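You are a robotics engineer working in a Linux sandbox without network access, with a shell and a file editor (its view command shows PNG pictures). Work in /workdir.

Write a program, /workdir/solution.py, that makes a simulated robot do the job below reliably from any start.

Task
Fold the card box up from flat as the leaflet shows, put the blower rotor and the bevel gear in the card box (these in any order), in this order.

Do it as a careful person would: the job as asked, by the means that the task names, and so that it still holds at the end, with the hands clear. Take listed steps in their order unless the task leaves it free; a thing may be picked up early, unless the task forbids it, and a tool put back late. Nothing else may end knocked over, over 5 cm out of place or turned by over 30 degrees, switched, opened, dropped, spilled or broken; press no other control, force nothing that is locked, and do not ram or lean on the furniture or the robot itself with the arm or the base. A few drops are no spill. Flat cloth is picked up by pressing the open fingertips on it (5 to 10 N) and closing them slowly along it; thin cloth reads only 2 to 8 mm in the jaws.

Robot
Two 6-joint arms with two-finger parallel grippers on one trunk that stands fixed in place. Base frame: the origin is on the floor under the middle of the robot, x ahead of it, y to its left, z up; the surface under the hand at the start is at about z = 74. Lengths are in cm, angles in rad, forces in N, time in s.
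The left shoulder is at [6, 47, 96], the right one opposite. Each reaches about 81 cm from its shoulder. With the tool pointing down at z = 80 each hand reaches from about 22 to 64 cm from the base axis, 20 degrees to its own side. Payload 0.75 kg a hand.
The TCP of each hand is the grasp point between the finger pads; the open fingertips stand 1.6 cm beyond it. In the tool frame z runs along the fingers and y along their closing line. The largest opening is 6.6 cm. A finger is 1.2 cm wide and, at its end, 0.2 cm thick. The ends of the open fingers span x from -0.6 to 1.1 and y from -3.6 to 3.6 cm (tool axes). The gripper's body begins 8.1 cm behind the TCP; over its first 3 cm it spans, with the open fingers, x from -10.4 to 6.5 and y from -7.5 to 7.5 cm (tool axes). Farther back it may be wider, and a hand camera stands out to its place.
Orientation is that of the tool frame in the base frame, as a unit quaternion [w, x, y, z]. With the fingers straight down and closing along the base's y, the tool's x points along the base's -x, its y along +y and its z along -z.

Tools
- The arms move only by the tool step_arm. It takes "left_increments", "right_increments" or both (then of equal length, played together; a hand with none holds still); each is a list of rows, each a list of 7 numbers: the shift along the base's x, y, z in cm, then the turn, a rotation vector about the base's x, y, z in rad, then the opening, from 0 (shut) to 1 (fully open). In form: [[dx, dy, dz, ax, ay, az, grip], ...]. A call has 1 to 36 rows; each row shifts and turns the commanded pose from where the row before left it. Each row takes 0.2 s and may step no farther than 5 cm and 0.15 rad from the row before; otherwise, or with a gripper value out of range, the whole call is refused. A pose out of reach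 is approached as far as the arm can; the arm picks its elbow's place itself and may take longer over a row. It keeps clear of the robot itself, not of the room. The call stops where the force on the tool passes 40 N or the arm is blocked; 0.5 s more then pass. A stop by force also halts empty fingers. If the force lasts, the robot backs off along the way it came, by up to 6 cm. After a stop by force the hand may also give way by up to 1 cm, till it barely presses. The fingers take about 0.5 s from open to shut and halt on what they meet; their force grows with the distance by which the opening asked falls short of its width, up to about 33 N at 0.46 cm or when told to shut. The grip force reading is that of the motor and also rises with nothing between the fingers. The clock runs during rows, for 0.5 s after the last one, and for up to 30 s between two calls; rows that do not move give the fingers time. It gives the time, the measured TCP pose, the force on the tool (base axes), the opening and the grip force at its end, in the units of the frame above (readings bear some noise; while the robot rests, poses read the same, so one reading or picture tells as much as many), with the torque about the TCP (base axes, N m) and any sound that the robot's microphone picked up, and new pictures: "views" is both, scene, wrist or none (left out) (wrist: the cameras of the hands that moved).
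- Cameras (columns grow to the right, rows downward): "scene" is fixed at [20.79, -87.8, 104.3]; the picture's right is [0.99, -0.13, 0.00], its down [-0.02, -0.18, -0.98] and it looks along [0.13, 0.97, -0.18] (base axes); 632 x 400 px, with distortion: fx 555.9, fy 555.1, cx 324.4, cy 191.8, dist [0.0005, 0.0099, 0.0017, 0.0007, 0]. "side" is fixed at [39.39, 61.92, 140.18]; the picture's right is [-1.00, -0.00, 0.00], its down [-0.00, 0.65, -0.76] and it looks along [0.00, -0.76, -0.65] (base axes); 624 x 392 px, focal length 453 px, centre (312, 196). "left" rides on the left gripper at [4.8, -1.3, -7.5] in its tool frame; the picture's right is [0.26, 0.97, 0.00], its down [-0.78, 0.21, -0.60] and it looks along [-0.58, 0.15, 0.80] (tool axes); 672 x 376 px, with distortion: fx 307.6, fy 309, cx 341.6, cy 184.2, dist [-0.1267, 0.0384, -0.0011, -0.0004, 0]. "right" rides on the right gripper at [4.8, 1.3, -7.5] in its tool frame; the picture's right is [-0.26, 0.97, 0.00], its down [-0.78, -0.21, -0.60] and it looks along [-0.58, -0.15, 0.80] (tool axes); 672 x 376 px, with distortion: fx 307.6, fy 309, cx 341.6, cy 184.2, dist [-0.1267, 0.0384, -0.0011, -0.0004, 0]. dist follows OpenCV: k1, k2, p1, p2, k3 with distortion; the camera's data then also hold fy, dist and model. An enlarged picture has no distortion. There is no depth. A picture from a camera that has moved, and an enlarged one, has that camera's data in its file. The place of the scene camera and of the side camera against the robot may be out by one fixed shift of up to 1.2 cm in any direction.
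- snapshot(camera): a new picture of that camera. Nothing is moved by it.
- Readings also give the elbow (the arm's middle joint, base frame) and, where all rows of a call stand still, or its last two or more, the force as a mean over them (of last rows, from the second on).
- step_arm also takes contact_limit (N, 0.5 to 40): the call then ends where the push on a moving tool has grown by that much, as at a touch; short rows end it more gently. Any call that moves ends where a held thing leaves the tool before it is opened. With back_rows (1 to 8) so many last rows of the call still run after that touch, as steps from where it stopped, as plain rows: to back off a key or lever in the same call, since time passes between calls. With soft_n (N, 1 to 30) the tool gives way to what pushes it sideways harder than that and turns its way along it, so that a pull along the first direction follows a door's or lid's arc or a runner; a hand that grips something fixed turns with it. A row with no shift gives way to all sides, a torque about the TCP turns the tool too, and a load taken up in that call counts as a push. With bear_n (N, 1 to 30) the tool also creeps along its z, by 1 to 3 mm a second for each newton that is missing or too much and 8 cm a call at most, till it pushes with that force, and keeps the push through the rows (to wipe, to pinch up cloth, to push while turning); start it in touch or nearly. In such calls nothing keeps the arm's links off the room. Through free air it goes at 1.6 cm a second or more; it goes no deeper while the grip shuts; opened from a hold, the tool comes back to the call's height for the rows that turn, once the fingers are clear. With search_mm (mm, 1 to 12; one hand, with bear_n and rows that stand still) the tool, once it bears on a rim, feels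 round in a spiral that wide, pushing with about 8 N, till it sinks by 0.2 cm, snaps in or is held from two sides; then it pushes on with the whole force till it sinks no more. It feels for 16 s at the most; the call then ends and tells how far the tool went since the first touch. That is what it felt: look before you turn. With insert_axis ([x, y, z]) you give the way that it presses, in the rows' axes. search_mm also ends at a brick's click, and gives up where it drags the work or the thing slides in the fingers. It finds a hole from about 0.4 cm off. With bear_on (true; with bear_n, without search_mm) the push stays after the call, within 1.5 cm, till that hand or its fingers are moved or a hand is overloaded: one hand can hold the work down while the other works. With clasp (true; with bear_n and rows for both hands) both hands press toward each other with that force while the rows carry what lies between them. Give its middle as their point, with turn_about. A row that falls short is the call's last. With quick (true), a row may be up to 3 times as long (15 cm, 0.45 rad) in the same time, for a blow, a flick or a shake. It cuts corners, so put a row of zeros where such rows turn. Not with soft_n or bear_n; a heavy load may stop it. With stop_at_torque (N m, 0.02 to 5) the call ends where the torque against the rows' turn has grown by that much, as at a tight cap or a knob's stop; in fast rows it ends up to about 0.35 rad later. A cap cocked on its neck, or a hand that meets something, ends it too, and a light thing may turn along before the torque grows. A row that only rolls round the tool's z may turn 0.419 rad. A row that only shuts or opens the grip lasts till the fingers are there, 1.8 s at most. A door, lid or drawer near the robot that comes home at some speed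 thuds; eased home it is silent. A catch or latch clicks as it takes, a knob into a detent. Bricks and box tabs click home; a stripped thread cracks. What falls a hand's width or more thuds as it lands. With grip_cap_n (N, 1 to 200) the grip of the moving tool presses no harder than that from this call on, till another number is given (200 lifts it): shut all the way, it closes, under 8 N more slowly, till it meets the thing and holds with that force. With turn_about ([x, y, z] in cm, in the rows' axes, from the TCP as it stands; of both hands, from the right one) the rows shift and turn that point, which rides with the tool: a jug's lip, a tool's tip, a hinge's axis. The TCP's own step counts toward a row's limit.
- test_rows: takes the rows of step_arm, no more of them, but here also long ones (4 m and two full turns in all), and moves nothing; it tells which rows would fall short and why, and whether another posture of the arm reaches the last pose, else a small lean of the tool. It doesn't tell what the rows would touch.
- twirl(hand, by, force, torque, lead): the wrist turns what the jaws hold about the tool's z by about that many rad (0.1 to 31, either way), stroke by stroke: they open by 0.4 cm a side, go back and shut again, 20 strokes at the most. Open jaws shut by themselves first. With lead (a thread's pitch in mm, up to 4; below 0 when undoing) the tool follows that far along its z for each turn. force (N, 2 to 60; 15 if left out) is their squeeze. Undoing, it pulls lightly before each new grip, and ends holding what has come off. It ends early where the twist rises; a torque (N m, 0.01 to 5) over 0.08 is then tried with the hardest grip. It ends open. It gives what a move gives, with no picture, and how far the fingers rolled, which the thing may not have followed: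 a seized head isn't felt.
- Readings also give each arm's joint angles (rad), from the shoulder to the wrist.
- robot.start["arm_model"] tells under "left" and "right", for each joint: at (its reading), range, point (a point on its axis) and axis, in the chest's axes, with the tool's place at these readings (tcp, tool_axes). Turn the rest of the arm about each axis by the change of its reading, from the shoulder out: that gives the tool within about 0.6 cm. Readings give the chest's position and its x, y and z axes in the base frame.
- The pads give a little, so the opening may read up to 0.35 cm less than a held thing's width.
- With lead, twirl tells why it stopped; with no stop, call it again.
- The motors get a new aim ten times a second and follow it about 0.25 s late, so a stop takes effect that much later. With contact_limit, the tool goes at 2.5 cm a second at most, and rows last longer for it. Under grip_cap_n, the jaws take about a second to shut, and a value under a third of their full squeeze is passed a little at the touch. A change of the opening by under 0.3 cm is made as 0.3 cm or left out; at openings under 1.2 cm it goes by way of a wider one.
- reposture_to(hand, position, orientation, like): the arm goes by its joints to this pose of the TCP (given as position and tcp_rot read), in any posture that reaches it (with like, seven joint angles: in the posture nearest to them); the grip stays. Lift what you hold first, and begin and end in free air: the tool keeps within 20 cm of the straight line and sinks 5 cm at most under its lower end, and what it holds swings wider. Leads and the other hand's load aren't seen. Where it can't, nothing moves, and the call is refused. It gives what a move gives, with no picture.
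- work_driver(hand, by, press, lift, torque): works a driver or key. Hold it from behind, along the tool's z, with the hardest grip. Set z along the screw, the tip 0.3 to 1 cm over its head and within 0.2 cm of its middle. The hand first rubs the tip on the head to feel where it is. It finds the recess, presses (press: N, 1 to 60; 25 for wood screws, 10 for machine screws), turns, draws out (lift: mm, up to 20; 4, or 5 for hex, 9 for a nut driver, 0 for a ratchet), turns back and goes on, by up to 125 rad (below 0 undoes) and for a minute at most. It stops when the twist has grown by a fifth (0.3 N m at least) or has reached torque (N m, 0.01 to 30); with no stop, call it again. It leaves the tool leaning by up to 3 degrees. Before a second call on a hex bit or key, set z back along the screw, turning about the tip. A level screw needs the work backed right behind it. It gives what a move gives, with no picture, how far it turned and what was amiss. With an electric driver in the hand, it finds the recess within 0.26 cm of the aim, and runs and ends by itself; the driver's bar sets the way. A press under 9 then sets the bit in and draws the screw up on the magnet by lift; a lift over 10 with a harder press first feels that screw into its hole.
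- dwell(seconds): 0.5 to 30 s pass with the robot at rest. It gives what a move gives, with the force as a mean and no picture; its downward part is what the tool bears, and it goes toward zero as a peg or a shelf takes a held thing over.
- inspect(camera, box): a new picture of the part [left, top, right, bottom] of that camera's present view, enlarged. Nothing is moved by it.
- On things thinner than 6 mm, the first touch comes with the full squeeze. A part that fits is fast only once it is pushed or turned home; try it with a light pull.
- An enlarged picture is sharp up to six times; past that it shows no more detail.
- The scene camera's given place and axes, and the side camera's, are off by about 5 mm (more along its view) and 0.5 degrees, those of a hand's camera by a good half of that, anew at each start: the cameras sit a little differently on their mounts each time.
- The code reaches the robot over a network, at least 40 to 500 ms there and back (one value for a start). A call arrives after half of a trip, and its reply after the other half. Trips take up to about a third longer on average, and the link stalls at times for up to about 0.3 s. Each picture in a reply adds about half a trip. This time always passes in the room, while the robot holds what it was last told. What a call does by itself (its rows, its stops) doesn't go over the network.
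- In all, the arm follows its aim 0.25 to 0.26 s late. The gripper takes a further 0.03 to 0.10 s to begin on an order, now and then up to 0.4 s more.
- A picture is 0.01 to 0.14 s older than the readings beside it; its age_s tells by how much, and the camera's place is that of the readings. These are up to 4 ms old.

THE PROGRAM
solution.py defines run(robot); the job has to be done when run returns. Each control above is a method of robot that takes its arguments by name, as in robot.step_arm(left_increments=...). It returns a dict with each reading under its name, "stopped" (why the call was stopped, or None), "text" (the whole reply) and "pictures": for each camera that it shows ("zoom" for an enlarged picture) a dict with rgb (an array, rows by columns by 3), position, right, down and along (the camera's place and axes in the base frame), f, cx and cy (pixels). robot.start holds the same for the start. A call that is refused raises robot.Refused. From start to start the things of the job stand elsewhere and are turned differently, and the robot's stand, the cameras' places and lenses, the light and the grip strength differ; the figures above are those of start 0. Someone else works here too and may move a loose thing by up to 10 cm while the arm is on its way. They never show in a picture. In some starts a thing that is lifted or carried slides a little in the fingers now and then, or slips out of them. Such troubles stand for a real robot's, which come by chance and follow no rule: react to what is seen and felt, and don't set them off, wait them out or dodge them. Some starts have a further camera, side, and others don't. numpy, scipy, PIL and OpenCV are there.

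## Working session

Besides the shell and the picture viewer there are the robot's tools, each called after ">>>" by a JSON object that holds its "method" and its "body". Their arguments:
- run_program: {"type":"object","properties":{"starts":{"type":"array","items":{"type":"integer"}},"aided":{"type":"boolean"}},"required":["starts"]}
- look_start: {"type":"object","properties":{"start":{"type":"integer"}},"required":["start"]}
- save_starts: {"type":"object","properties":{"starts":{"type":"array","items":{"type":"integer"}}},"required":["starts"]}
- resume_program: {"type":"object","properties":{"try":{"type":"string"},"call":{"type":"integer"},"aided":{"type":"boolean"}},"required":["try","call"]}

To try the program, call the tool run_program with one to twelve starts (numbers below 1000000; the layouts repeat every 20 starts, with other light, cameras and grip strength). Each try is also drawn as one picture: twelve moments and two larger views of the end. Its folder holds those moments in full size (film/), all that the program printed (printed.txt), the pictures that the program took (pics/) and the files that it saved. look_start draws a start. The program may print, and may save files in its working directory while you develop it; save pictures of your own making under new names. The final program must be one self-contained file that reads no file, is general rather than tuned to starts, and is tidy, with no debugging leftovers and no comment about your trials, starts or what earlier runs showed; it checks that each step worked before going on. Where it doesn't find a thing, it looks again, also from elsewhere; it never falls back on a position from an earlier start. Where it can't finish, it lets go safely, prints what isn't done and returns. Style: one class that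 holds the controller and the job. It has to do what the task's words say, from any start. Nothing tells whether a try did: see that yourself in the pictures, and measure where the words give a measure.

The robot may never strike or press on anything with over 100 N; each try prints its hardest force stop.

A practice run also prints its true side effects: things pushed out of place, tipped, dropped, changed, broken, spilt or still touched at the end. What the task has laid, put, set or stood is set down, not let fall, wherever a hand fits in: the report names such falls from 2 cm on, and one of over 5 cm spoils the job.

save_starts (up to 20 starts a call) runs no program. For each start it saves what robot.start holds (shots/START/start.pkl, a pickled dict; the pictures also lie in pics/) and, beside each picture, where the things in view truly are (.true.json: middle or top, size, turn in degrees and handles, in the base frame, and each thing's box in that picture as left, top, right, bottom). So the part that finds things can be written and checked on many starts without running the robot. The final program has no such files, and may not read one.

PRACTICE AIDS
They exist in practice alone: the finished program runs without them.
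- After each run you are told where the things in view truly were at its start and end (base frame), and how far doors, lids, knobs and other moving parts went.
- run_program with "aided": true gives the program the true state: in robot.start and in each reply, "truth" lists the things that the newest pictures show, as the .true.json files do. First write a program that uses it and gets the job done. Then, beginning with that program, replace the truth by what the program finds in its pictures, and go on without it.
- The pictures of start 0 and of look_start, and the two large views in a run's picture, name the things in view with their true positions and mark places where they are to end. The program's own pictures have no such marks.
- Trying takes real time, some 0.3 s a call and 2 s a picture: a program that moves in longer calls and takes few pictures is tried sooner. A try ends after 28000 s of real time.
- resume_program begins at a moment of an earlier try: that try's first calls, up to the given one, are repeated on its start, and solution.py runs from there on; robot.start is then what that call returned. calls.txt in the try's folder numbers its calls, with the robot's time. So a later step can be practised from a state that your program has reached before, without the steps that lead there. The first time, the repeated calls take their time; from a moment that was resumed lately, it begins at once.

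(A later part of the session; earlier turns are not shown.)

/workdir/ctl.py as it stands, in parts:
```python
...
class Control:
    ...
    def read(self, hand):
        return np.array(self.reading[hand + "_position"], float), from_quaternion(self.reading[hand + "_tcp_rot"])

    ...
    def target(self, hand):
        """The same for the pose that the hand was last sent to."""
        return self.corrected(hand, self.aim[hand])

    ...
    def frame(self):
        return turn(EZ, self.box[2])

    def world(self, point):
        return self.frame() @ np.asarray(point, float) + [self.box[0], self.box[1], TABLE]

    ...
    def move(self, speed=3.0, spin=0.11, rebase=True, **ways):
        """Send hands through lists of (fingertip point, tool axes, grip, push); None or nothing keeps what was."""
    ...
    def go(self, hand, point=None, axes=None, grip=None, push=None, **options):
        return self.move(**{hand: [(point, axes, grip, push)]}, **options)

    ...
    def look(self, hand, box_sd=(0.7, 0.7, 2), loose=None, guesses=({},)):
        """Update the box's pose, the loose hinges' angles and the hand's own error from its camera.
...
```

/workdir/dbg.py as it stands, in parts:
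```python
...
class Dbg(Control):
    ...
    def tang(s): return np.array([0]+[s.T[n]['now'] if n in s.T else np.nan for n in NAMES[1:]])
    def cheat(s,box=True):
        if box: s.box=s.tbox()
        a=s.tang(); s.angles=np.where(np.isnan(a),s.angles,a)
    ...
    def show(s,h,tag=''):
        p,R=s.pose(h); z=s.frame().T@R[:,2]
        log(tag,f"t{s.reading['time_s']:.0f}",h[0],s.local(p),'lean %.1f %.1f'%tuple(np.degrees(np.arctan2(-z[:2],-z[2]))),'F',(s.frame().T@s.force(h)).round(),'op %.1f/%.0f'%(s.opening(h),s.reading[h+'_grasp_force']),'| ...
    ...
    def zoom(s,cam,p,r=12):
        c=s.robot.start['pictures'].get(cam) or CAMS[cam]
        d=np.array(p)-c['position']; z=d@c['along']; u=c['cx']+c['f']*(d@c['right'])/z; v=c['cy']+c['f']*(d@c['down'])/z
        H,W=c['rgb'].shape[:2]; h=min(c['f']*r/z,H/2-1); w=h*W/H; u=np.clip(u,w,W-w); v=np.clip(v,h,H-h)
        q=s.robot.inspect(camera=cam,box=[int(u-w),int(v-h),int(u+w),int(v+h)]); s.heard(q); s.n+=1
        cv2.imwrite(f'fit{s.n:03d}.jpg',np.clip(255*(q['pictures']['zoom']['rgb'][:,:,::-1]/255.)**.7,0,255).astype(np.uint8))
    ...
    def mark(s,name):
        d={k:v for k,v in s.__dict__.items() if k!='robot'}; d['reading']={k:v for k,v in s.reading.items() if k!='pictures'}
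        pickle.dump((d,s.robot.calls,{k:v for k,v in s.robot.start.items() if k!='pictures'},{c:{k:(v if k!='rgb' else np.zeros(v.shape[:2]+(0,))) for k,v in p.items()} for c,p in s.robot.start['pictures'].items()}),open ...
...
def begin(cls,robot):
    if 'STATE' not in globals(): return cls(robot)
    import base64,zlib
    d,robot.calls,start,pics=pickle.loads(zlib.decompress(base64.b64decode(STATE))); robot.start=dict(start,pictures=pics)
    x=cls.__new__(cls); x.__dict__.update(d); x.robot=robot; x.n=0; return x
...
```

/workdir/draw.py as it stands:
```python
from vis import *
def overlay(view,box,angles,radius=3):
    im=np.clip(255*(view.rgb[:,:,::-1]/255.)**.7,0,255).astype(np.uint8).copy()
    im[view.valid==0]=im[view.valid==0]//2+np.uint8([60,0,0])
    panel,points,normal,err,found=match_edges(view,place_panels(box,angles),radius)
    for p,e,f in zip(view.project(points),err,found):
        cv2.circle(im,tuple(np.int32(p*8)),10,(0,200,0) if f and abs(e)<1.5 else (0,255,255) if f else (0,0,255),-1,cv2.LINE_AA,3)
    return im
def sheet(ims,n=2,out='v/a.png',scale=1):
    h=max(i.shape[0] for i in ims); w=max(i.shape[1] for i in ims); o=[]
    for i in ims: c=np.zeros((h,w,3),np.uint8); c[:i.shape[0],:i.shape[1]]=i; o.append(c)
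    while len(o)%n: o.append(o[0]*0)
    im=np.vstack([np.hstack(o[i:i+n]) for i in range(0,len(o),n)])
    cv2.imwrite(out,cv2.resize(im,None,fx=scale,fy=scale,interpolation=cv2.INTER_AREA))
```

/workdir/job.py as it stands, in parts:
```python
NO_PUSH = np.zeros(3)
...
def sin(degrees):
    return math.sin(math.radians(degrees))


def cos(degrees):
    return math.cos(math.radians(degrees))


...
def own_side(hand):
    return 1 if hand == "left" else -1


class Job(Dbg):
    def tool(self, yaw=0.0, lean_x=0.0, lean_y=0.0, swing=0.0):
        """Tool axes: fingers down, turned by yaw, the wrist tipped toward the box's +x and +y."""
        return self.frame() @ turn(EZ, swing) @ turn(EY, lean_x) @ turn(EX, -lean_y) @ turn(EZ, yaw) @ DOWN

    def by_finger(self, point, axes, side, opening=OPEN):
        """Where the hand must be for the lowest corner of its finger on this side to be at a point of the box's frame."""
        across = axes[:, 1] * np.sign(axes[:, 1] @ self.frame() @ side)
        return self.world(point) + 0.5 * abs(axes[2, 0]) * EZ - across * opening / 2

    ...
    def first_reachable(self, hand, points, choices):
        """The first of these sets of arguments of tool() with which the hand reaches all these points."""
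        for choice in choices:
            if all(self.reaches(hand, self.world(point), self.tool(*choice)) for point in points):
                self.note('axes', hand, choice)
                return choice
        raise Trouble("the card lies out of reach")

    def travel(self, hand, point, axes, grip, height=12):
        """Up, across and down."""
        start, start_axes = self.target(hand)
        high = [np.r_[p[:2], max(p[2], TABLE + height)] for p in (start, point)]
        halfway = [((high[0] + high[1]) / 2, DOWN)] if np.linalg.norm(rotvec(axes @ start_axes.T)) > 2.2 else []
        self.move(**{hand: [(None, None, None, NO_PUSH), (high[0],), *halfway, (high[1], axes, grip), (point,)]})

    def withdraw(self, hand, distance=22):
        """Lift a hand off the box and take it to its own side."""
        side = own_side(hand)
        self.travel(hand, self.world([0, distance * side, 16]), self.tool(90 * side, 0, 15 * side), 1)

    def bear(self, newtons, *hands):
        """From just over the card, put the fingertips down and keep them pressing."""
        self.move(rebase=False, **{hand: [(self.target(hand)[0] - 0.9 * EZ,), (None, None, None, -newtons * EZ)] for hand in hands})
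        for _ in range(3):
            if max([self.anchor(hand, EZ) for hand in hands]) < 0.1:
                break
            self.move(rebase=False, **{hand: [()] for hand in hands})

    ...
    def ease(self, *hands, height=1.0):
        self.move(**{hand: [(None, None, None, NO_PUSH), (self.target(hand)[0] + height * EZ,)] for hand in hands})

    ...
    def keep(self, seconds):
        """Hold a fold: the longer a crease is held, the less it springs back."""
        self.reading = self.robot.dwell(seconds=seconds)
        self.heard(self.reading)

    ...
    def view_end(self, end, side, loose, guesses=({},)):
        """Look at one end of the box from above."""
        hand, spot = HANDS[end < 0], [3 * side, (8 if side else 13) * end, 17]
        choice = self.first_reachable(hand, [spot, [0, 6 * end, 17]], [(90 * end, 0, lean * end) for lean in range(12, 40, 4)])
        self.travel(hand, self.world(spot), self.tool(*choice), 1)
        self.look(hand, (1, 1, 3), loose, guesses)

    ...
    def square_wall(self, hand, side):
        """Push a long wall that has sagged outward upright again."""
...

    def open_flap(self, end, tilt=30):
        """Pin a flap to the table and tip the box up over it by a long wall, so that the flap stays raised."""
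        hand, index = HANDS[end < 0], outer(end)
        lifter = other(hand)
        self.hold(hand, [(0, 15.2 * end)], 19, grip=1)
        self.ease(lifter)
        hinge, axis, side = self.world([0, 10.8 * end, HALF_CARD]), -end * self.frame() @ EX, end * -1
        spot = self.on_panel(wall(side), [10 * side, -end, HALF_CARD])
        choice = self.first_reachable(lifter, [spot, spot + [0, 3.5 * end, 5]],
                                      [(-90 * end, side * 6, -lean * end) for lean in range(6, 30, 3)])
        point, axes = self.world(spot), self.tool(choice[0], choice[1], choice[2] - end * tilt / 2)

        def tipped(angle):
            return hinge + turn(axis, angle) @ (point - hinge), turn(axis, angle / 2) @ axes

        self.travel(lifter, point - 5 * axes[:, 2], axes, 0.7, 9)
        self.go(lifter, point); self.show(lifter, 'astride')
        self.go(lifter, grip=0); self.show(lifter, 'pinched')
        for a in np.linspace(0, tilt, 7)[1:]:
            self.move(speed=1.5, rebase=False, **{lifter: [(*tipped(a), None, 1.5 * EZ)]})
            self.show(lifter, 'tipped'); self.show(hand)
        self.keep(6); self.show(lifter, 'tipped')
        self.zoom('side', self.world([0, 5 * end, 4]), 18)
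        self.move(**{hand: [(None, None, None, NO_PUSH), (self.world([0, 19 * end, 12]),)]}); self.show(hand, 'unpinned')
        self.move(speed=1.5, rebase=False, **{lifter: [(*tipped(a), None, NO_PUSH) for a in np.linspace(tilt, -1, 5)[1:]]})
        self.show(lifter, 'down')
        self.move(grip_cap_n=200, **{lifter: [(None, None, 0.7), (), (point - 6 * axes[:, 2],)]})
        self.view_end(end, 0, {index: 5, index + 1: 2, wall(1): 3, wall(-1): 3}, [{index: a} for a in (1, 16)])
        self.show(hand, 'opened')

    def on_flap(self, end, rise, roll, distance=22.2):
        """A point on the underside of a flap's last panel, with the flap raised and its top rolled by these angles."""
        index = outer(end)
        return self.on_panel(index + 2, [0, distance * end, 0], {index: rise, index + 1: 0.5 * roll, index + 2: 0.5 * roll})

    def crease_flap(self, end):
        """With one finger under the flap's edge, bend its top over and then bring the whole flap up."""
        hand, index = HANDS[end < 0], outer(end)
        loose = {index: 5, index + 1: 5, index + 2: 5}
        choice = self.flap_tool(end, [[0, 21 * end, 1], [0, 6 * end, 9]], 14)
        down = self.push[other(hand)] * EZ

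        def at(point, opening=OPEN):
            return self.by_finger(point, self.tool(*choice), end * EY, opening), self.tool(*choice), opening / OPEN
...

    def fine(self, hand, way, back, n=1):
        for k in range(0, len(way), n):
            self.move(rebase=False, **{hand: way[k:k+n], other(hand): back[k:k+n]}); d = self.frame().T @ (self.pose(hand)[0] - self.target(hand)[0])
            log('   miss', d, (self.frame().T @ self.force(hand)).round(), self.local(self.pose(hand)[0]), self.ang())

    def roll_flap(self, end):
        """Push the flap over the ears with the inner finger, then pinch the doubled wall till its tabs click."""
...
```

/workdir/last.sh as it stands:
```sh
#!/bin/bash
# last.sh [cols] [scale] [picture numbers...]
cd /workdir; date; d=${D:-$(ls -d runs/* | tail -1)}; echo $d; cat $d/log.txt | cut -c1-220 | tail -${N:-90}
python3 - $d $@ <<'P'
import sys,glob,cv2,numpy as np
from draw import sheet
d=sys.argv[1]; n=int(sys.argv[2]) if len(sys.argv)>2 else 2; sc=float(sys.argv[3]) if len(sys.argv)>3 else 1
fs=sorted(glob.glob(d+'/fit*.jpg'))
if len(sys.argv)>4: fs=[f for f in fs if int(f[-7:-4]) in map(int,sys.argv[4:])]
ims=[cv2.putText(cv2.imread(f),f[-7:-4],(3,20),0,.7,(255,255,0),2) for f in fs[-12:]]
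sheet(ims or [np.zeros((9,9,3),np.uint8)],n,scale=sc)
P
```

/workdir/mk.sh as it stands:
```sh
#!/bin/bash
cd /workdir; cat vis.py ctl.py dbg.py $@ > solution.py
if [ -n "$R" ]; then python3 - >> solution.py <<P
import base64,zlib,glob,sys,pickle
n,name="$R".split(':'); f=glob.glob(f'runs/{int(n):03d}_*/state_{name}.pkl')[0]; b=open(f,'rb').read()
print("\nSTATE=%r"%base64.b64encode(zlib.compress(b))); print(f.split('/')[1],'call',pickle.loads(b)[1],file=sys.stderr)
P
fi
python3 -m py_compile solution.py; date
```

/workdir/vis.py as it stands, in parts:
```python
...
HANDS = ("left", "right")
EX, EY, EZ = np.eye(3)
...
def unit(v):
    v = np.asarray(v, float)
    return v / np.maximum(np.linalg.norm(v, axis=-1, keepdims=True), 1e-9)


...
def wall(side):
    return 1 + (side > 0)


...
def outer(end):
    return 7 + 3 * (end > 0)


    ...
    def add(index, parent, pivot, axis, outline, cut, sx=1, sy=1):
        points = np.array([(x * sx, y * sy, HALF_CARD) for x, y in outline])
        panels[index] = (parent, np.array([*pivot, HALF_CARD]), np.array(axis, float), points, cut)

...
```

```bash
cd /workdir; N=120 ./last.sh 3 0.8 | grep -v square
```

```text
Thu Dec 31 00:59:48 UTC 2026
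runs/062_start10
axes right (-90, 0, -18)
axes right (-90, 0, -18)
axes right (-90, 0, -19, -0.0)
 look1 r 16+263/52 box [31.94 16.95  3.52] d [ 0.    0.   -0.17] w [-0.3  2.2 -2.2] F87 B86 rf90 lf83 rb83 lb84
hold t364 r [ -0.04 -15.24   0.26] lean -0.1 -19.0 F [ 2.  1. 12.] op 6.6/0 | F87 B86 rf90 lf83 rb83 lb84 box[31.9 16.3  4. ] t0
axes left (90, 6, 6)
astride t369 l [7.21 0.63 3.97] lean 5.7 21.3 F [-4.  3.  1.] op 4.6/0 | F87 B86 rf90 lf83 rb83 lb84 box[31.9 16.3  4. ] t0
pinched t370 l [7.07 0.51 3.94] lean 6.0 21.6 F [-4.  3.  6.] op 0.2/33 | F87 B80 rf90 lf83 rb83 lb84 box[32.  16.3  3. ] t0
tipped t371 l [6.87 0.4  4.44] lean 5.6 18.5 F [ 0. -2. -6.] op 0.2/33 | F87 B83 rf90 lf83 rb83 lb84 Ro2 box[32.  16.3  3. ] t2
 t371 r [ -0.08 -15.31   0.25] lean 0.1 -18.5 F [ 0.  0. 14.] op 6.6/0 | F87 B83 rf90 lf83 rb83 lb84 Ro2 box[32.  16.3  3. ] t2
tipped t372 l [6.81 0.27 5.15] lean 5.8 16.0 F [ 1. -2. -8.] op 0.2/33 | F87 B84 rf90 lf83 rb83 lb84 Ro3 Rt2 box[31.9 16.3  4. ] t5
 t372 r [ -0.1  -15.31   0.3 ] lean 0.1 -18.5 F [ 1.  1. 15.] op 6.6/0 | F87 B84 rf90 lf83 rb83 lb84 Ro3 Rt2 box[31.9 16.3  4. ] t5
tipped t373 l [6.86 0.05 5.97] lean 5.5 13.1 F [ 1. -1. -9.] op 0.2/33 | F87 B84 rf90 lf83 rb83 lb84 Ro4 Rt4 box[31.9 16.2  4. ] t8
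 t373 r [ -0.13 -15.31   0.36] lean 0.1 -18.5 F [ 1. -1. 16.] op 6.6/0 | F87 B84 rf90 lf83 rb83 lb84 Ro4 Rt4 box[31.9 16.2  4. ] t8
tipped t374 l [ 6.94 -0.44  6.99] lean 5.8 10.5 F [-5.  5. -3.] op 0.2/33 | F87 B84 rf89 lf83 rb83 lb84 Ro7 Rt5 box[31.9 16.   4. ] t12
 t374 r [ -0.13 -15.31   0.4 ] lean 0.1 -18.5 F [ 1.  0. 14.] op 6.6/0 | F87 B84 rf89 lf83 rb83 lb84 Ro7 Rt5 box[31.9 16.   4. ] t12
tipped t375 l [ 7.01 -0.8   7.71] lean 5.8 8.1 F [-6.  5. -3.] op 0.2/33 | F87 B83 rf89 lf83 rb83 lb84 Ro10 Rt6 box[31.9 15.9  4. ] t15
 t375 r [ -0.13 -15.3    0.4 ] lean 0.1 -18.5 F [ 1. -1. 17.] op 6.6/0 | F87 B83 rf89 lf83 rb83 lb84 Ro10 Rt6 box[31.9 15.9  4. ] t15
tipped t376 l [ 7.13 -1.32  8.47] lean 5.9 5.3 F [-6.  7. -3.] op 0.2/33 | F87 B83 rf89 lf83 rb83 lb84 Ro14 Rt6 box[31.9 15.6  4. ] t20
 t376 r [ -0.12 -15.31   0.4 ] lean 0.1 -18.4 F [-1. -1. 17.] op 6.6/0 | F87 B83 rf89 lf83 rb83 lb84 Ro14 Rt6 box[31.9 15.6  4. ] t20
tipped t383 l [ 7.14 -1.39  8.54] lean 6.0 5.2 F [-4.  7. -3.] op 0.2/33 | F87 B83 rf89 lf83 rb83 lb84 Ro14 Rt6 box[31.9 15.6  4. ] t20
unpinned t386 r [ -0.15 -19.06  11.67] lean 0.2 -18.9 F [ 5.  5. -2.] op 6.6/0 | F87 B83 rf89 lf83 rb83 lb84 Ro11 Rt5 Ri3 box[32.  15.2  3. ] t19
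down t388 l [7.22 0.87 3.96] lean 5.3 21.7 F [-1. -1. 13.] op 0.2/33 | F87 B82 rf89 lf83 rb83 lb84 Ro1 Rt1 Ri1 box[32.3 16.7  3. ] t0
axes right (-90, 0, -16)
 look3 r 36+218/95 42+213/89 box [32.04 17.72  3.19] d [ 0.   0.  -0.2] w [-0.1  2.3 -2.2] F85 B86 rf90 lf83 rb83 lb84 Ro3 Rt1
opened t392 r [ -0.13 -13.61  17.36] lean -0.3 -16.8 F [-5. -6. -0.] op 6.6/0 | F87 B82 rf89 lf83 rb83 lb84 Ro1 Rt1 Ri1 box[32.3 16.7  3. ] t0
MARK f0 call 219
axes left (90, 0, 16, 0.0)
 look4 l 25+222/81 box [32.12 17.07  2.4 ] d [ 0.    0.   -0.03] w [-1.8 -0.3  3.2] F85 B86 rf90 lf83 rb83 lb84 Ro3 Rt1
hold t400 l [-0.27  3.31  0.24] lean 0.3 15.7 F [ 0.  3. 20.] op 6.6/1 | F87 B82 rf89 lf83 rb83 lb84 Ro1 Rt1 Ri1 box[32.3 16.7  3. ] t0
axes right (0, 0, -14)
   miss [ 0.17 -1.01 -0.9 ] [ -2. -10.  -2.] [  0.17 -20.62   1.46] F87 B82 rf89 lf83 rb83 lb84 Ro2 Rt2 Ri2 box[32.3 16.7  3. ] t0
   miss [-0.49  0.89  0.66] [-3. -7.  0.] [ -0.49 -14.01  10.33] F87 B82 rf89 lf83 rb83 lb84 Rt7 Ri5 box[32.4 16.8  4. ] t0
   miss [-1.    1.05  0.57] [-5. -8.  1.] [-1.   -9.19 12.44] F87 B82 rf89 lf83 rb83 lb84 Rt7 Ri5 box[32.4 16.8  4. ] t0
   miss [-1.02  0.86  0.38] [ -5. -11.  -1.] [-1.02 -5.37 11.49] F87 B82 rf89 lf83 rb83 lb84 Rt7 Ri5 box[32.4 16.8  4. ] t0
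  # ['right hand out of reach, approached as far as the arm can: row 2 (row 2: joint 2 at its end (1 is at the shoulder); short by 0.7 cm and 0.0 rad)']
   miss [-0.74  0.3   0.79] [-1. -3.  1.] [-0.74 -4.21  9.72] F87 B82 rf89 lf83 rb83 lb84 Rt7 Ri5 box[32.4 16.8  4. ] t0
held t420 r [-0.76 -4.17  9.71] lean -0.2 -15.0 F [-1. -3.  2.] op 4.0/0 | F87 B82 rf89 lf83 rb83 lb84 Rt7 Ri5 box[32.4 16.8  4. ] t0
eased t422 r [ -0.35 -14.88   9.84] lean 0.1 -13.7 F [ 5.  7. -2.] op 6.6/0 | F87 B82 rf89 lf83 rb83 lb84 Rt7 Ri5 box[32.4 16.8  4. ] t0
axes right (-90, 0, -16)
 look5 r 36+209/93 102+210/53 box [32.07 17.83  3.76] d [ 0.    0.   -0.03] w [ 0.   2.4 -2.2] F85 B86 rf90 lf83 rb83 lb84 Ro8 Rt-1 Ri-1
creased t428 r [ -0.24 -13.85  17.48] lean -0.5 -16.6 F [-4. -7.  0.] op 6.6/0 | F87 B82 rf89 lf83 rb83 lb84 Rt7 Ri5 box[32.4 16.8  4. ] t0
MARK f1 call 239
```

View /workdir/v/a.png

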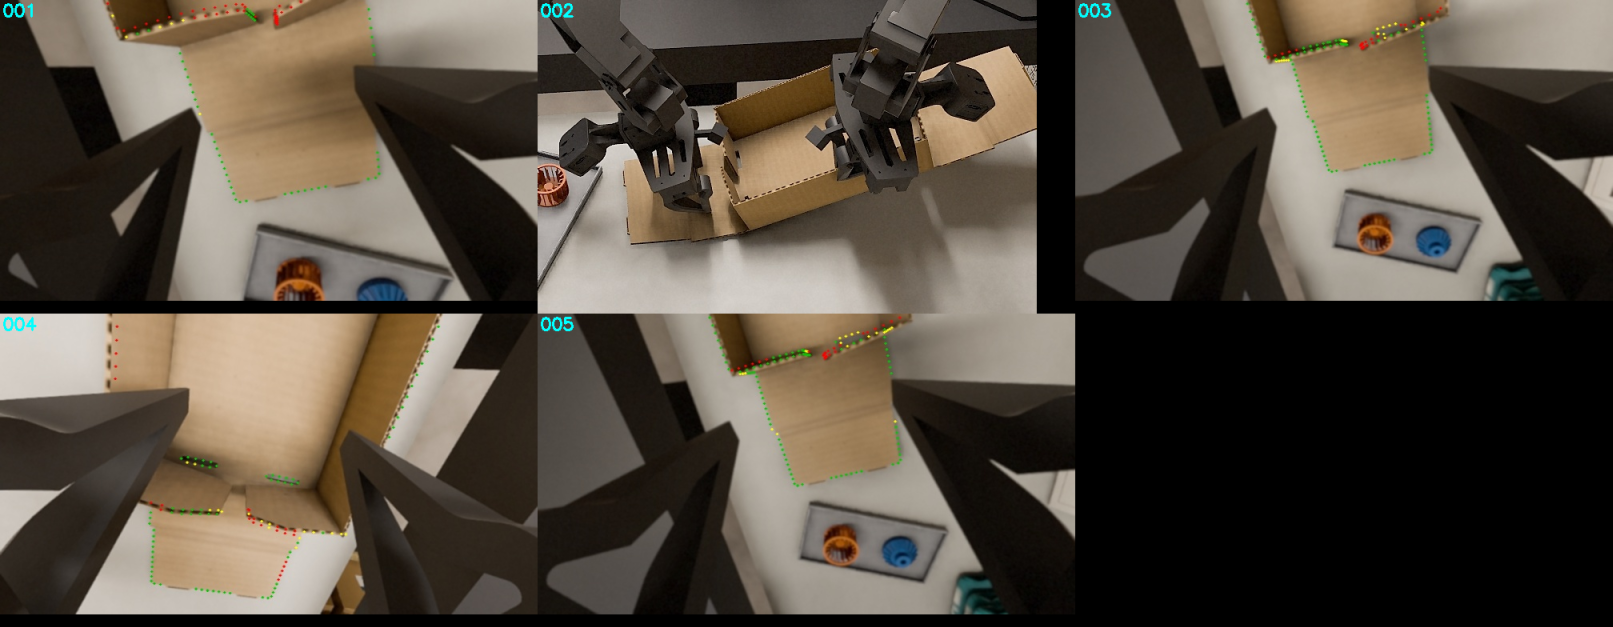

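```bash
cd /workdir; python3 - <<'P'
s=open('job.py').read()
a=s.index("    def open_flap("); b=s.index("    def on_flap(")
s=s[:a]+'''    def grasp_wall(self, hand, side):
        """Take a long wall between the fingers, upright, and keep the box down on the table by it."""
        s = own_side(hand)
        spot = np.array([6.85 * side, 3.5 * s, 3.2])
        choice = self.first_reachable(hand, [spot, spot + 9 * EZ], [(90 * s, side, lean * s) for lean in range(18, 35, 4)])
        self.travel(hand, self.world(spot + [-2 * side, 0, 9]), self.tool(*choice), 1)
        self.look(hand, (1, 1, 3), {wall(1): 2, wall(-1): 2})
        axes = self.tool(*choice)
        self.move(**{hand: [(self.world(spot) - 5 * axes[:, 2], axes, 0.6), (self.world(spot),), (None, None, 0), ()]})
        self.show(hand, 'pinched')

'''+s[b:]
a=s.index("    def crease_flap("); b=s.index("    def fine(")
s=s[:a]+'''    def crease_flap(self, end, side, lift=3.0):
        """Lift the box a little by its wall, put a finger under the flap, raise the flap and bend its top over."""
        hand, index, holder = HANDS[end < 0], outer(end), HANDS[end > 0]
        choice, held = (0, 0, 35 * end), self.target(holder)[0]

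        def at(point):
            return self.by_finger(point + [3 * side, 0, 0], self.tool(*choice), end * EY), self.tool(*choice), 1

        def carrying(rise, roll):
            slope = max(rise + roll, 55)
            return self.on_flap(end, rise, roll, 23.77) - 2 * np.array([0, end * cos(slope), sin(slope)])

        def bend(states, newtons):
            way = [(*at(carrying(*state)), newtons * self.frame() @ unit(carrying(*np.add(state, 1)) - carrying(*state))) for state in states]
            self.fine(hand, way, [(None, None, None, -7 * EZ - 0.8 * step[3] * [1, 1, 0]) for step in way], 2)

        self.travel(hand, *at(np.array([0, 23 * end, 8])), 8)
        self.look(hand, (0.5, 0.5, 1))
        self.move(**{hand: [at(np.array([0, 25 * end, 3])), at(np.array([0, 25 * end, 1.2]))]}); self.show(hand, 'beside')
        self.go(holder, held + lift * EZ, speed=1); self.show(holder, 'lifted')
        self.go(hand, *at(carrying(0, 0) + (lift - 0.2) * EZ), speed=1); self.show(hand, 'under')
        self.zoom('side', self.world([0, 10 * end, 4]), 18)
        steps = np.linspace(0, 1, 7)[1:]
        self.move(rebase=False, **{hand: [(*at(carrying(30 * t, 0) + lift * (1 - t) * EZ), 1.5 * t * EZ) for t in steps],
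                                   holder: [(held + lift * (1 - t) * EZ, None, None, -7 * t * EZ) for t in steps]})
        self.show(hand, 'lowered'); self.show(holder)
        self.zoom('side', self.world([0, 10 * end, 4]), 18)
        bend(((38, 4), (48, 8), (58, 13), (68, 20), (78, 30), (85, 43), (88, 58), (88, 72)), 2.5)
        self.keep(5); self.show(hand, 'held')
        self.zoom('side', self.world([0, 10 * end, 4]), 18)
        bend(((78, 62), (64, 50), (50, 38), (42, 28)), 0)
        self.move(**{hand: [(self.world([0, 17 * end, 15]),)]})
        self.view_end(end, 0, {index: 5, index + 1: 4, index + 2: 4}, [{index: a, index + 1: b, index + 2: b} for a, b in ((0, 0), (15, 3), (50, 20))])
        self.show(hand, 'creased')

    def carry(self, hand, goal):
        """Slide the box to this place by the wall that the hand holds."""
        shift = np.r_[goal - self.box[:2], 0]
        point = self.target(hand)[0]
        self.move(speed=1.5, rebase=False, **{hand: [(None, None, None, NO_PUSH), (point + shift,), (None, None, None, -7 * EZ)]})
        self.box[:2] = goal
        self.show(hand, 'carried')

'''+s[b:]
open('job.py','w').write(s)
P
cat > e33.py <<'E'
def run_(robot):
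    x=begin(Job,robot); CY=17; x.cheat(False); x.ease('left'); x.bear(12,'left')
    x.square_wall('right',1); x.square_wall('right',-1); x.cheat(False); x.withdraw('right')
    x.grasp_wall('left',1); x.mark('f0')
    x.crease_flap(-1,1); x.mark('f1')
    if x.tang()[7]<30: return
    x.withdraw('right',32); x.carry('left',[32,11]); x.mark('f2')
    x.roll_flap(-1); x.mark('r1')
E
R=58:e2 ./mk.sh job.py e33.py
```

```text
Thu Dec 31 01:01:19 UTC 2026058_start10 call 185
```

>>> {"method": "resume_program", "body": {"try": "058_start10", "call": 185, "aided": true}}

```text
start 10: the program ran to its end; ended at 429 s after 56 calls; force stops 0; side effects: om box back is still touched; picture: runs/063_start10/film.png
truly, at the start (base frame, cm): card box middle [35.0, 14.2, 74.1], turned -90.0 degrees; blower rotor middle [31.6, -16.5, 75.7], turned -112.0 degrees; card box inside top [35.4, 14.2, 74.3], turned -90.0 degrees; bevel gear middle [39.0, -19.6, 75.6], turned -112.0 degrees; card box left back ear middle [44.8, 27.6, 74.1], turned to 0.0 degrees (shut 90.0, open 0.0); card box left outer wall middle [35.1, 28.2, 74.1], turned to 0.0 degrees (shut 90.0, open 0.0); card box left wall top middle [35.1, 31.7, 74.1], turned to 0.0 degrees (shut 90.0, open 0.0); card box back wall middle [44.9, 14.2, 74.1], turned to 0.0 degrees (shut 90.0, open 0.0); card box left inner wall middle [35.1, 35.1, 74.1], turned to 0.0 degrees (shut 90.0, open 0.0); card box right inner wall middle [35.0, -6.7, 74.1], turned to 0.0 degrees (shut 90.0, open 0.0); order tray middle [35.3, -18.0, 74.6], turned -112.0 degrees; card box right wall top middle [35.0, -3.3, 74.1], turned to 0.0 degrees (shut 90.0, open 0.0); card box right outer wall middle [35.0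, 0.2, 74.1], turned to 0.0 degrees (shut 90.0, open 0.0); card box left front ear middle [25.4, 27.7, 74.1], turned to 0.0 degrees (shut 90.0, open 0.0); card box right front ear middle [25.3, 0.7, 74.1], turned to 0.0 degrees (shut 90.0, open 0.0); card box right back ear middle [44.7, 0.7, 74.1], turned to 0.0 degrees (shut 90.0, open 0.0)
truly, at the end (base frame, cm): card box middle [31.9, 9.9, 74.2], turned -87.0 degrees; blower rotor middle [31.6, -16.5, 75.7], turned -112.0 degrees; card box inside top [32.3, 9.9, 74.3], turned -87.0 degrees; bevel gear middle [39.0, -19.6, 75.6], turned -112.0 degrees; card box back wall middle [38.7, 10.3, 77.3], turned to 87.3 degrees (shut 90.0, open 0.0); card box right inner wall middle [32.6, -2.1, 81.5], turned to 36.9 degrees (shut 90.0, open 0.0); card box left back ear middle [35.1, 20.9, 77.3], turned to 84.1 degrees (shut 90.0, open 0.0); card box right wall top middle [32.8, -4.8, 79.4], turned to 56.0 degrees (shut 90.0, open 0.0); card box right front ear middle [28.7, -0.9, 77.3], turned to 89.0 degrees (shut 90.0, open 0.0); card box right back ear middle [36.4, -0.6, 77.3], turned to 85.1 degrees (shut 90.0, open 0.0); card box right outer wall middle [32.7, -2.9, 76.6], turned to 51.5 degrees (shut 90.0, open 0.0); card box left front ear middle [27.4, 20.5, 77.3], turned to 83.2 degrees (shut 90.0, open 0.0); card box left outer wall middle [31.1, 23.8, 74.2], turned to 0.2 degrees (shut 90.0, open 0.0); card box front wall middle [25.1, 9.5, 77.3], turned to 86.7 degrees (shut 90.0, open 0.0); card box left wall top middle [30.8, 27.3, 74.2], turned to 0.0 degrees (shut 90.0, open 0.0); card box left inner wall middle [30.6, 30.7, 74.2], turned to -0.0 degrees (shut 90.0, open 0.0)
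truly, parts that move: card box left back ear turns from 90 (shut) to 0 (open) degrees: 0 at the start, 0 to 84.2 on the way, 84.1 at the end; card box left outer wall turns from 90 (shut) to 0 (open) degrees: 0 at the start, 0 to 0.2 on the way, 0.2 at the end; card box left wall top turns from 90 (shut) to 0 (open) degrees: 0 at the start, 0 to 0 on the way, 0 at the end; card box back wall turns from 90 (shut) to 0 (open) degrees: 0 at the start, 0 to 92 on the way, 87.3 at the end; card box left inner wall turns from 90 (shut) to 0 (open) degrees: 0 at the start, 0 to 0 on the way, -0 at the end; card box right inner wall turns from 90 (shut) to 0 (open) degrees: 0 at the start, 0 to 67.3 on the way, 36.9 at the end; card box right wall top turns from 90 (shut) to 0 (open) degrees: 0 at the start, 0 to 98.7 on the way, 56 at the end; card box right outer wall turns from 90 (shut) to 0 (open) degrees: 0 at the start, 0 to 90.4 on the way, 51.5 at the end
```

```bash
cd /workdir; N=120 ./last.sh 3 0.8 | grep -v square
```

```text
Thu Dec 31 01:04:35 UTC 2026
runs/063_start10
axes right (-90, 0, -18)
axes right (-90, 0, -18)
axes left (90, 1, 18)
 look1 l 22+169/97 box [31.95 16.69  3.21] d [ 0.    0.   -0.08] w [-1.8 -0.7  3.1] F86 B85 rf90 lf83 rb83 lb84
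pinched t365 l [6.81 3.27 3.38] lean 1.0 18.0 F [-5.  3.  4.] op 0.2/32 | F87 B88 rf90 lf83 rb83 lb84 box[32.3 16.4  4. ] t0
MARK f0 call 200
 look2 r 26+111/46 box [32.53 16.07  3.61] d [ 0.    0.   -0.11] w [-0.3  2.8 -2.2] F86 B85 rf90 lf83 rb83 lb84
beside t371 r [  2.85 -22.33   3.  ] lean 0.2 -34.9 F [-0.  1.  3.] op 6.6/0 | F87 B88 rf90 lf83 rb83 lb84 box[32.4 16.3  4. ] t0
lifted t373 l [6.22 3.96 6.23] lean 1.2 17.7 F [-1.  1. -4.] op 0.2/33 | F87 B76 rf90 lf83 rb83 lb84 box[32.4 16.4  3. ] t12
under t374 r [  3.5  -20.58   2.92] lean -0.6 -34.9 F [-5. -7.  1.] op 6.6/1 | F87 B76 rf90 lf83 rb83 lb84 box[32.5 16.7  4. ] t12
lowered t377 r [  2.93 -17.86   6.84] lean 0.2 -35.1 F [ 0. -1. -4.] op 6.6/0 | F87 B87 rf90 lf83 rb83 lb84 Ro20 Rt10 Ri9 box[32.  16.8  3. ] t0
 t377 l [6.07 4.34 3.39] lean 1.7 17.1 F [-0.  3. 14.] op 0.2/33 | F87 B87 rf90 lf83 rb83 lb84 Ro20 Rt10 Ri9 box[32.  16.8  3. ] t0
   miss [-0.35  0.99  0.19] [-2. -3. -1.] [  2.65 -14.09  10.67] F87 B87 rf90 lf83 rb84 lb84 Ro47 Rt8 Ri8 box[32.  16.8  3. ] t0
   miss [-0.57  1.09  0.67] [-5. -7.  0.] [ 2.43 -9.8  13.2 ] F87 B87 rf90 lf83 rb88 lb84 Ro72 Rt8 Ri7 box[32.  16.7  3. ] t0
   miss [-0.64  0.93  0.63] [ -5. -10.   1.] [ 2.36 -5.19 12.84] F87 B87 rf90 lf83 rb90 lb84 Ro90 Rt14 Ri12 box[32.  16.7  3. ] t0
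   miss [-0.66  1.1   0.88] [-6. -9.  3.] [ 2.34 -3.15 11.3 ] F87 B87 rf90 lf83 rb90 lb84 Ro90 Rt42 Ri14 box[32.  16.7  3. ] t0
held t388 r [ 2.37 -3.05 11.17] lean -0.0 -36.3 F [-4. -7.  3.] op 6.6/0 | F87 B87 rf90 lf83 rb90 lb84 Ro90 Rt45 Ri12 box[32.  16.7  3. ] t0
   miss [-0.27  0.43  0.01] [ 7.  8. -2.] [ 2.73 -8.97 12.1 ] F87 B87 rf90 lf83 rb87 lb84 Ro70 Rt27 Ri3 box[32.  16.7  3. ] t0
   miss [-0.36  0.53 -0.13] [ 4.  4. -3.] [  2.64 -14.14  10.39] F87 B87 rf90 lf83 rb85 lb84 Ro50 Rt24 Ri1 box[32.  16.7  3. ] t0
axes right (-90, 0, -12)
 look6 r 377+270/46 453+276/47 44+304/53 box [32.19 17.44  1.35] d [ 0.    0.   -0.25] w [-0.8  2.6 -2.1] F86 B85 rf90 lf83 rb83 lb84 Ro45 Rt15 Ri15
creased t397 r [  0.82 -14.47  17.3 ] lean 0.3 -11.9 F [-4. -7. -1.] op 6.6/0 | F87 B87 rf90 lf83 rb85 lb84 Ro50 Rt24 Ri1 box[32.1 16.6  3. ] t0
MARK f1 call 219
carried t403 l [6.39 2.96 3.35] lean 0.7 17.6 F [-3.  5.  8.] op 0.2/33 | F87 B88 rf90 lf83 rb85 lb84 Ro49 Rt23 Ri1 box[32.  10.1  3. ] t0
MARK f2 call 221
axes right (0, 0, -3)
 look7 r 93+252/36 box [31.76 11.01  1.68] d [ 0.    0.   -0.09] w [-0.5  2.5 -2.2] F86 B85 rf90 lf83 rb83 lb84 Ro48 Rt14 Ri14
roll (63, 64) t413 r [ -0.54 -13.48   9.87] lean -0.6 -4.4 F [-3. -6.  2.] op 6.6/0 | F87 B88 rf90 lf83 rb89 lb84 Ro84 Rt32 Ri4 box[32.  10.1  3. ] t0
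     miss [-0.54  1.    0.14]
roll (78, 88) t414 r [ -0.42 -10.98   7.8 ] lean -0.1 -2.9 F [-5. -8.  2.] op 6.6/0 | F87 B88 rf90 lf83 rb90 lb84 Ro90 Rt58 Ri11 box[32.  10.1  3. ] t0
     miss [-0.42  0.02 -0.09]
roll (86, 104) t416 r [ -0.16 -10.11   5.97] lean 0.0 -2.4 F [-5. -7.  3.] op 6.6/0 | F87 B88 rf90 lf83 rb90 lb84 Ro90 Rt84 Ri10 box[32.  10.1  3. ] t0
     miss [-0.16 -0.26 -0.18]
roll (87, 124) t417 r [-0.12 -9.89  4.58] lean -0.2 -2.0 F [1. 1. 5.] op 5.3/0 | F87 B88 rf90 lf83 rb90 lb84 Ro88 Rt99 Ri17 box[32.  10.1  3. ] t0
     miss [-0.12 -0.4  -0.05]
roll (87, 144) t419 r [ -0.1  -10.34   3.48] lean 0.1 -1.6 F [0. 2. 5.] op 4.1/1 | F87 B88 rf89 lf83 rb90 lb84 Ro89 Rt98 Ri40 box[32. 10.  4.] t0
     miss [-0.1  -0.59  0.06]
roll (88, 164) t421 r [ -0.04 -10.76   2.62] lean -0.0 -1.5 F [2. 7. 4.] op 2.6/2 | F87 B88 rf90 lf83 rb90 lb84 Ro89 Rt98 Ri63 box[32.   9.9  4. ] t0
     miss [-0.04 -0.61  0.07]
MARK roll-1 call 235
pinch t422 r [ -0.04 -10.73   2.51] lean -0.1 -1.7 F [-4. -7.  7.] op 2.0/25 | F87 B88 rf90 lf83 rb90 lb84 Ro89 Rt96 Ri66 box[31.9  9.8  4. ] t0
shut t423 r [ -0.02 -10.69   2.52] lean -0.2 -1.8 F [-1. -2.  1.] op 2.0/20 | F87 B88 rf90 lf83 rb90 lb84 Ro89 Rt96 Ri66 box[32.   9.8  4. ] t0
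shut t426 r [ -0.02 -10.68   2.52] lean -0.2 -1.8 F [-1. -1. -0.] op 2.0/19 | F87 B88 rf90 lf83 rb90 lb84 Ro89 Rt95 Ri67 box[32.   9.8  4. ] t0
off t428 r [-0.15 -9.31  9.84] lean -0.4 -2.8 F [ 0. -0. -3.] op 6.6/0 | F87 B87 rf89 lf83 rb85 lb84 Ro52 Rt56 Ri37 box[31.9  9.9  3. ] t0
MARK r1 call 241
```

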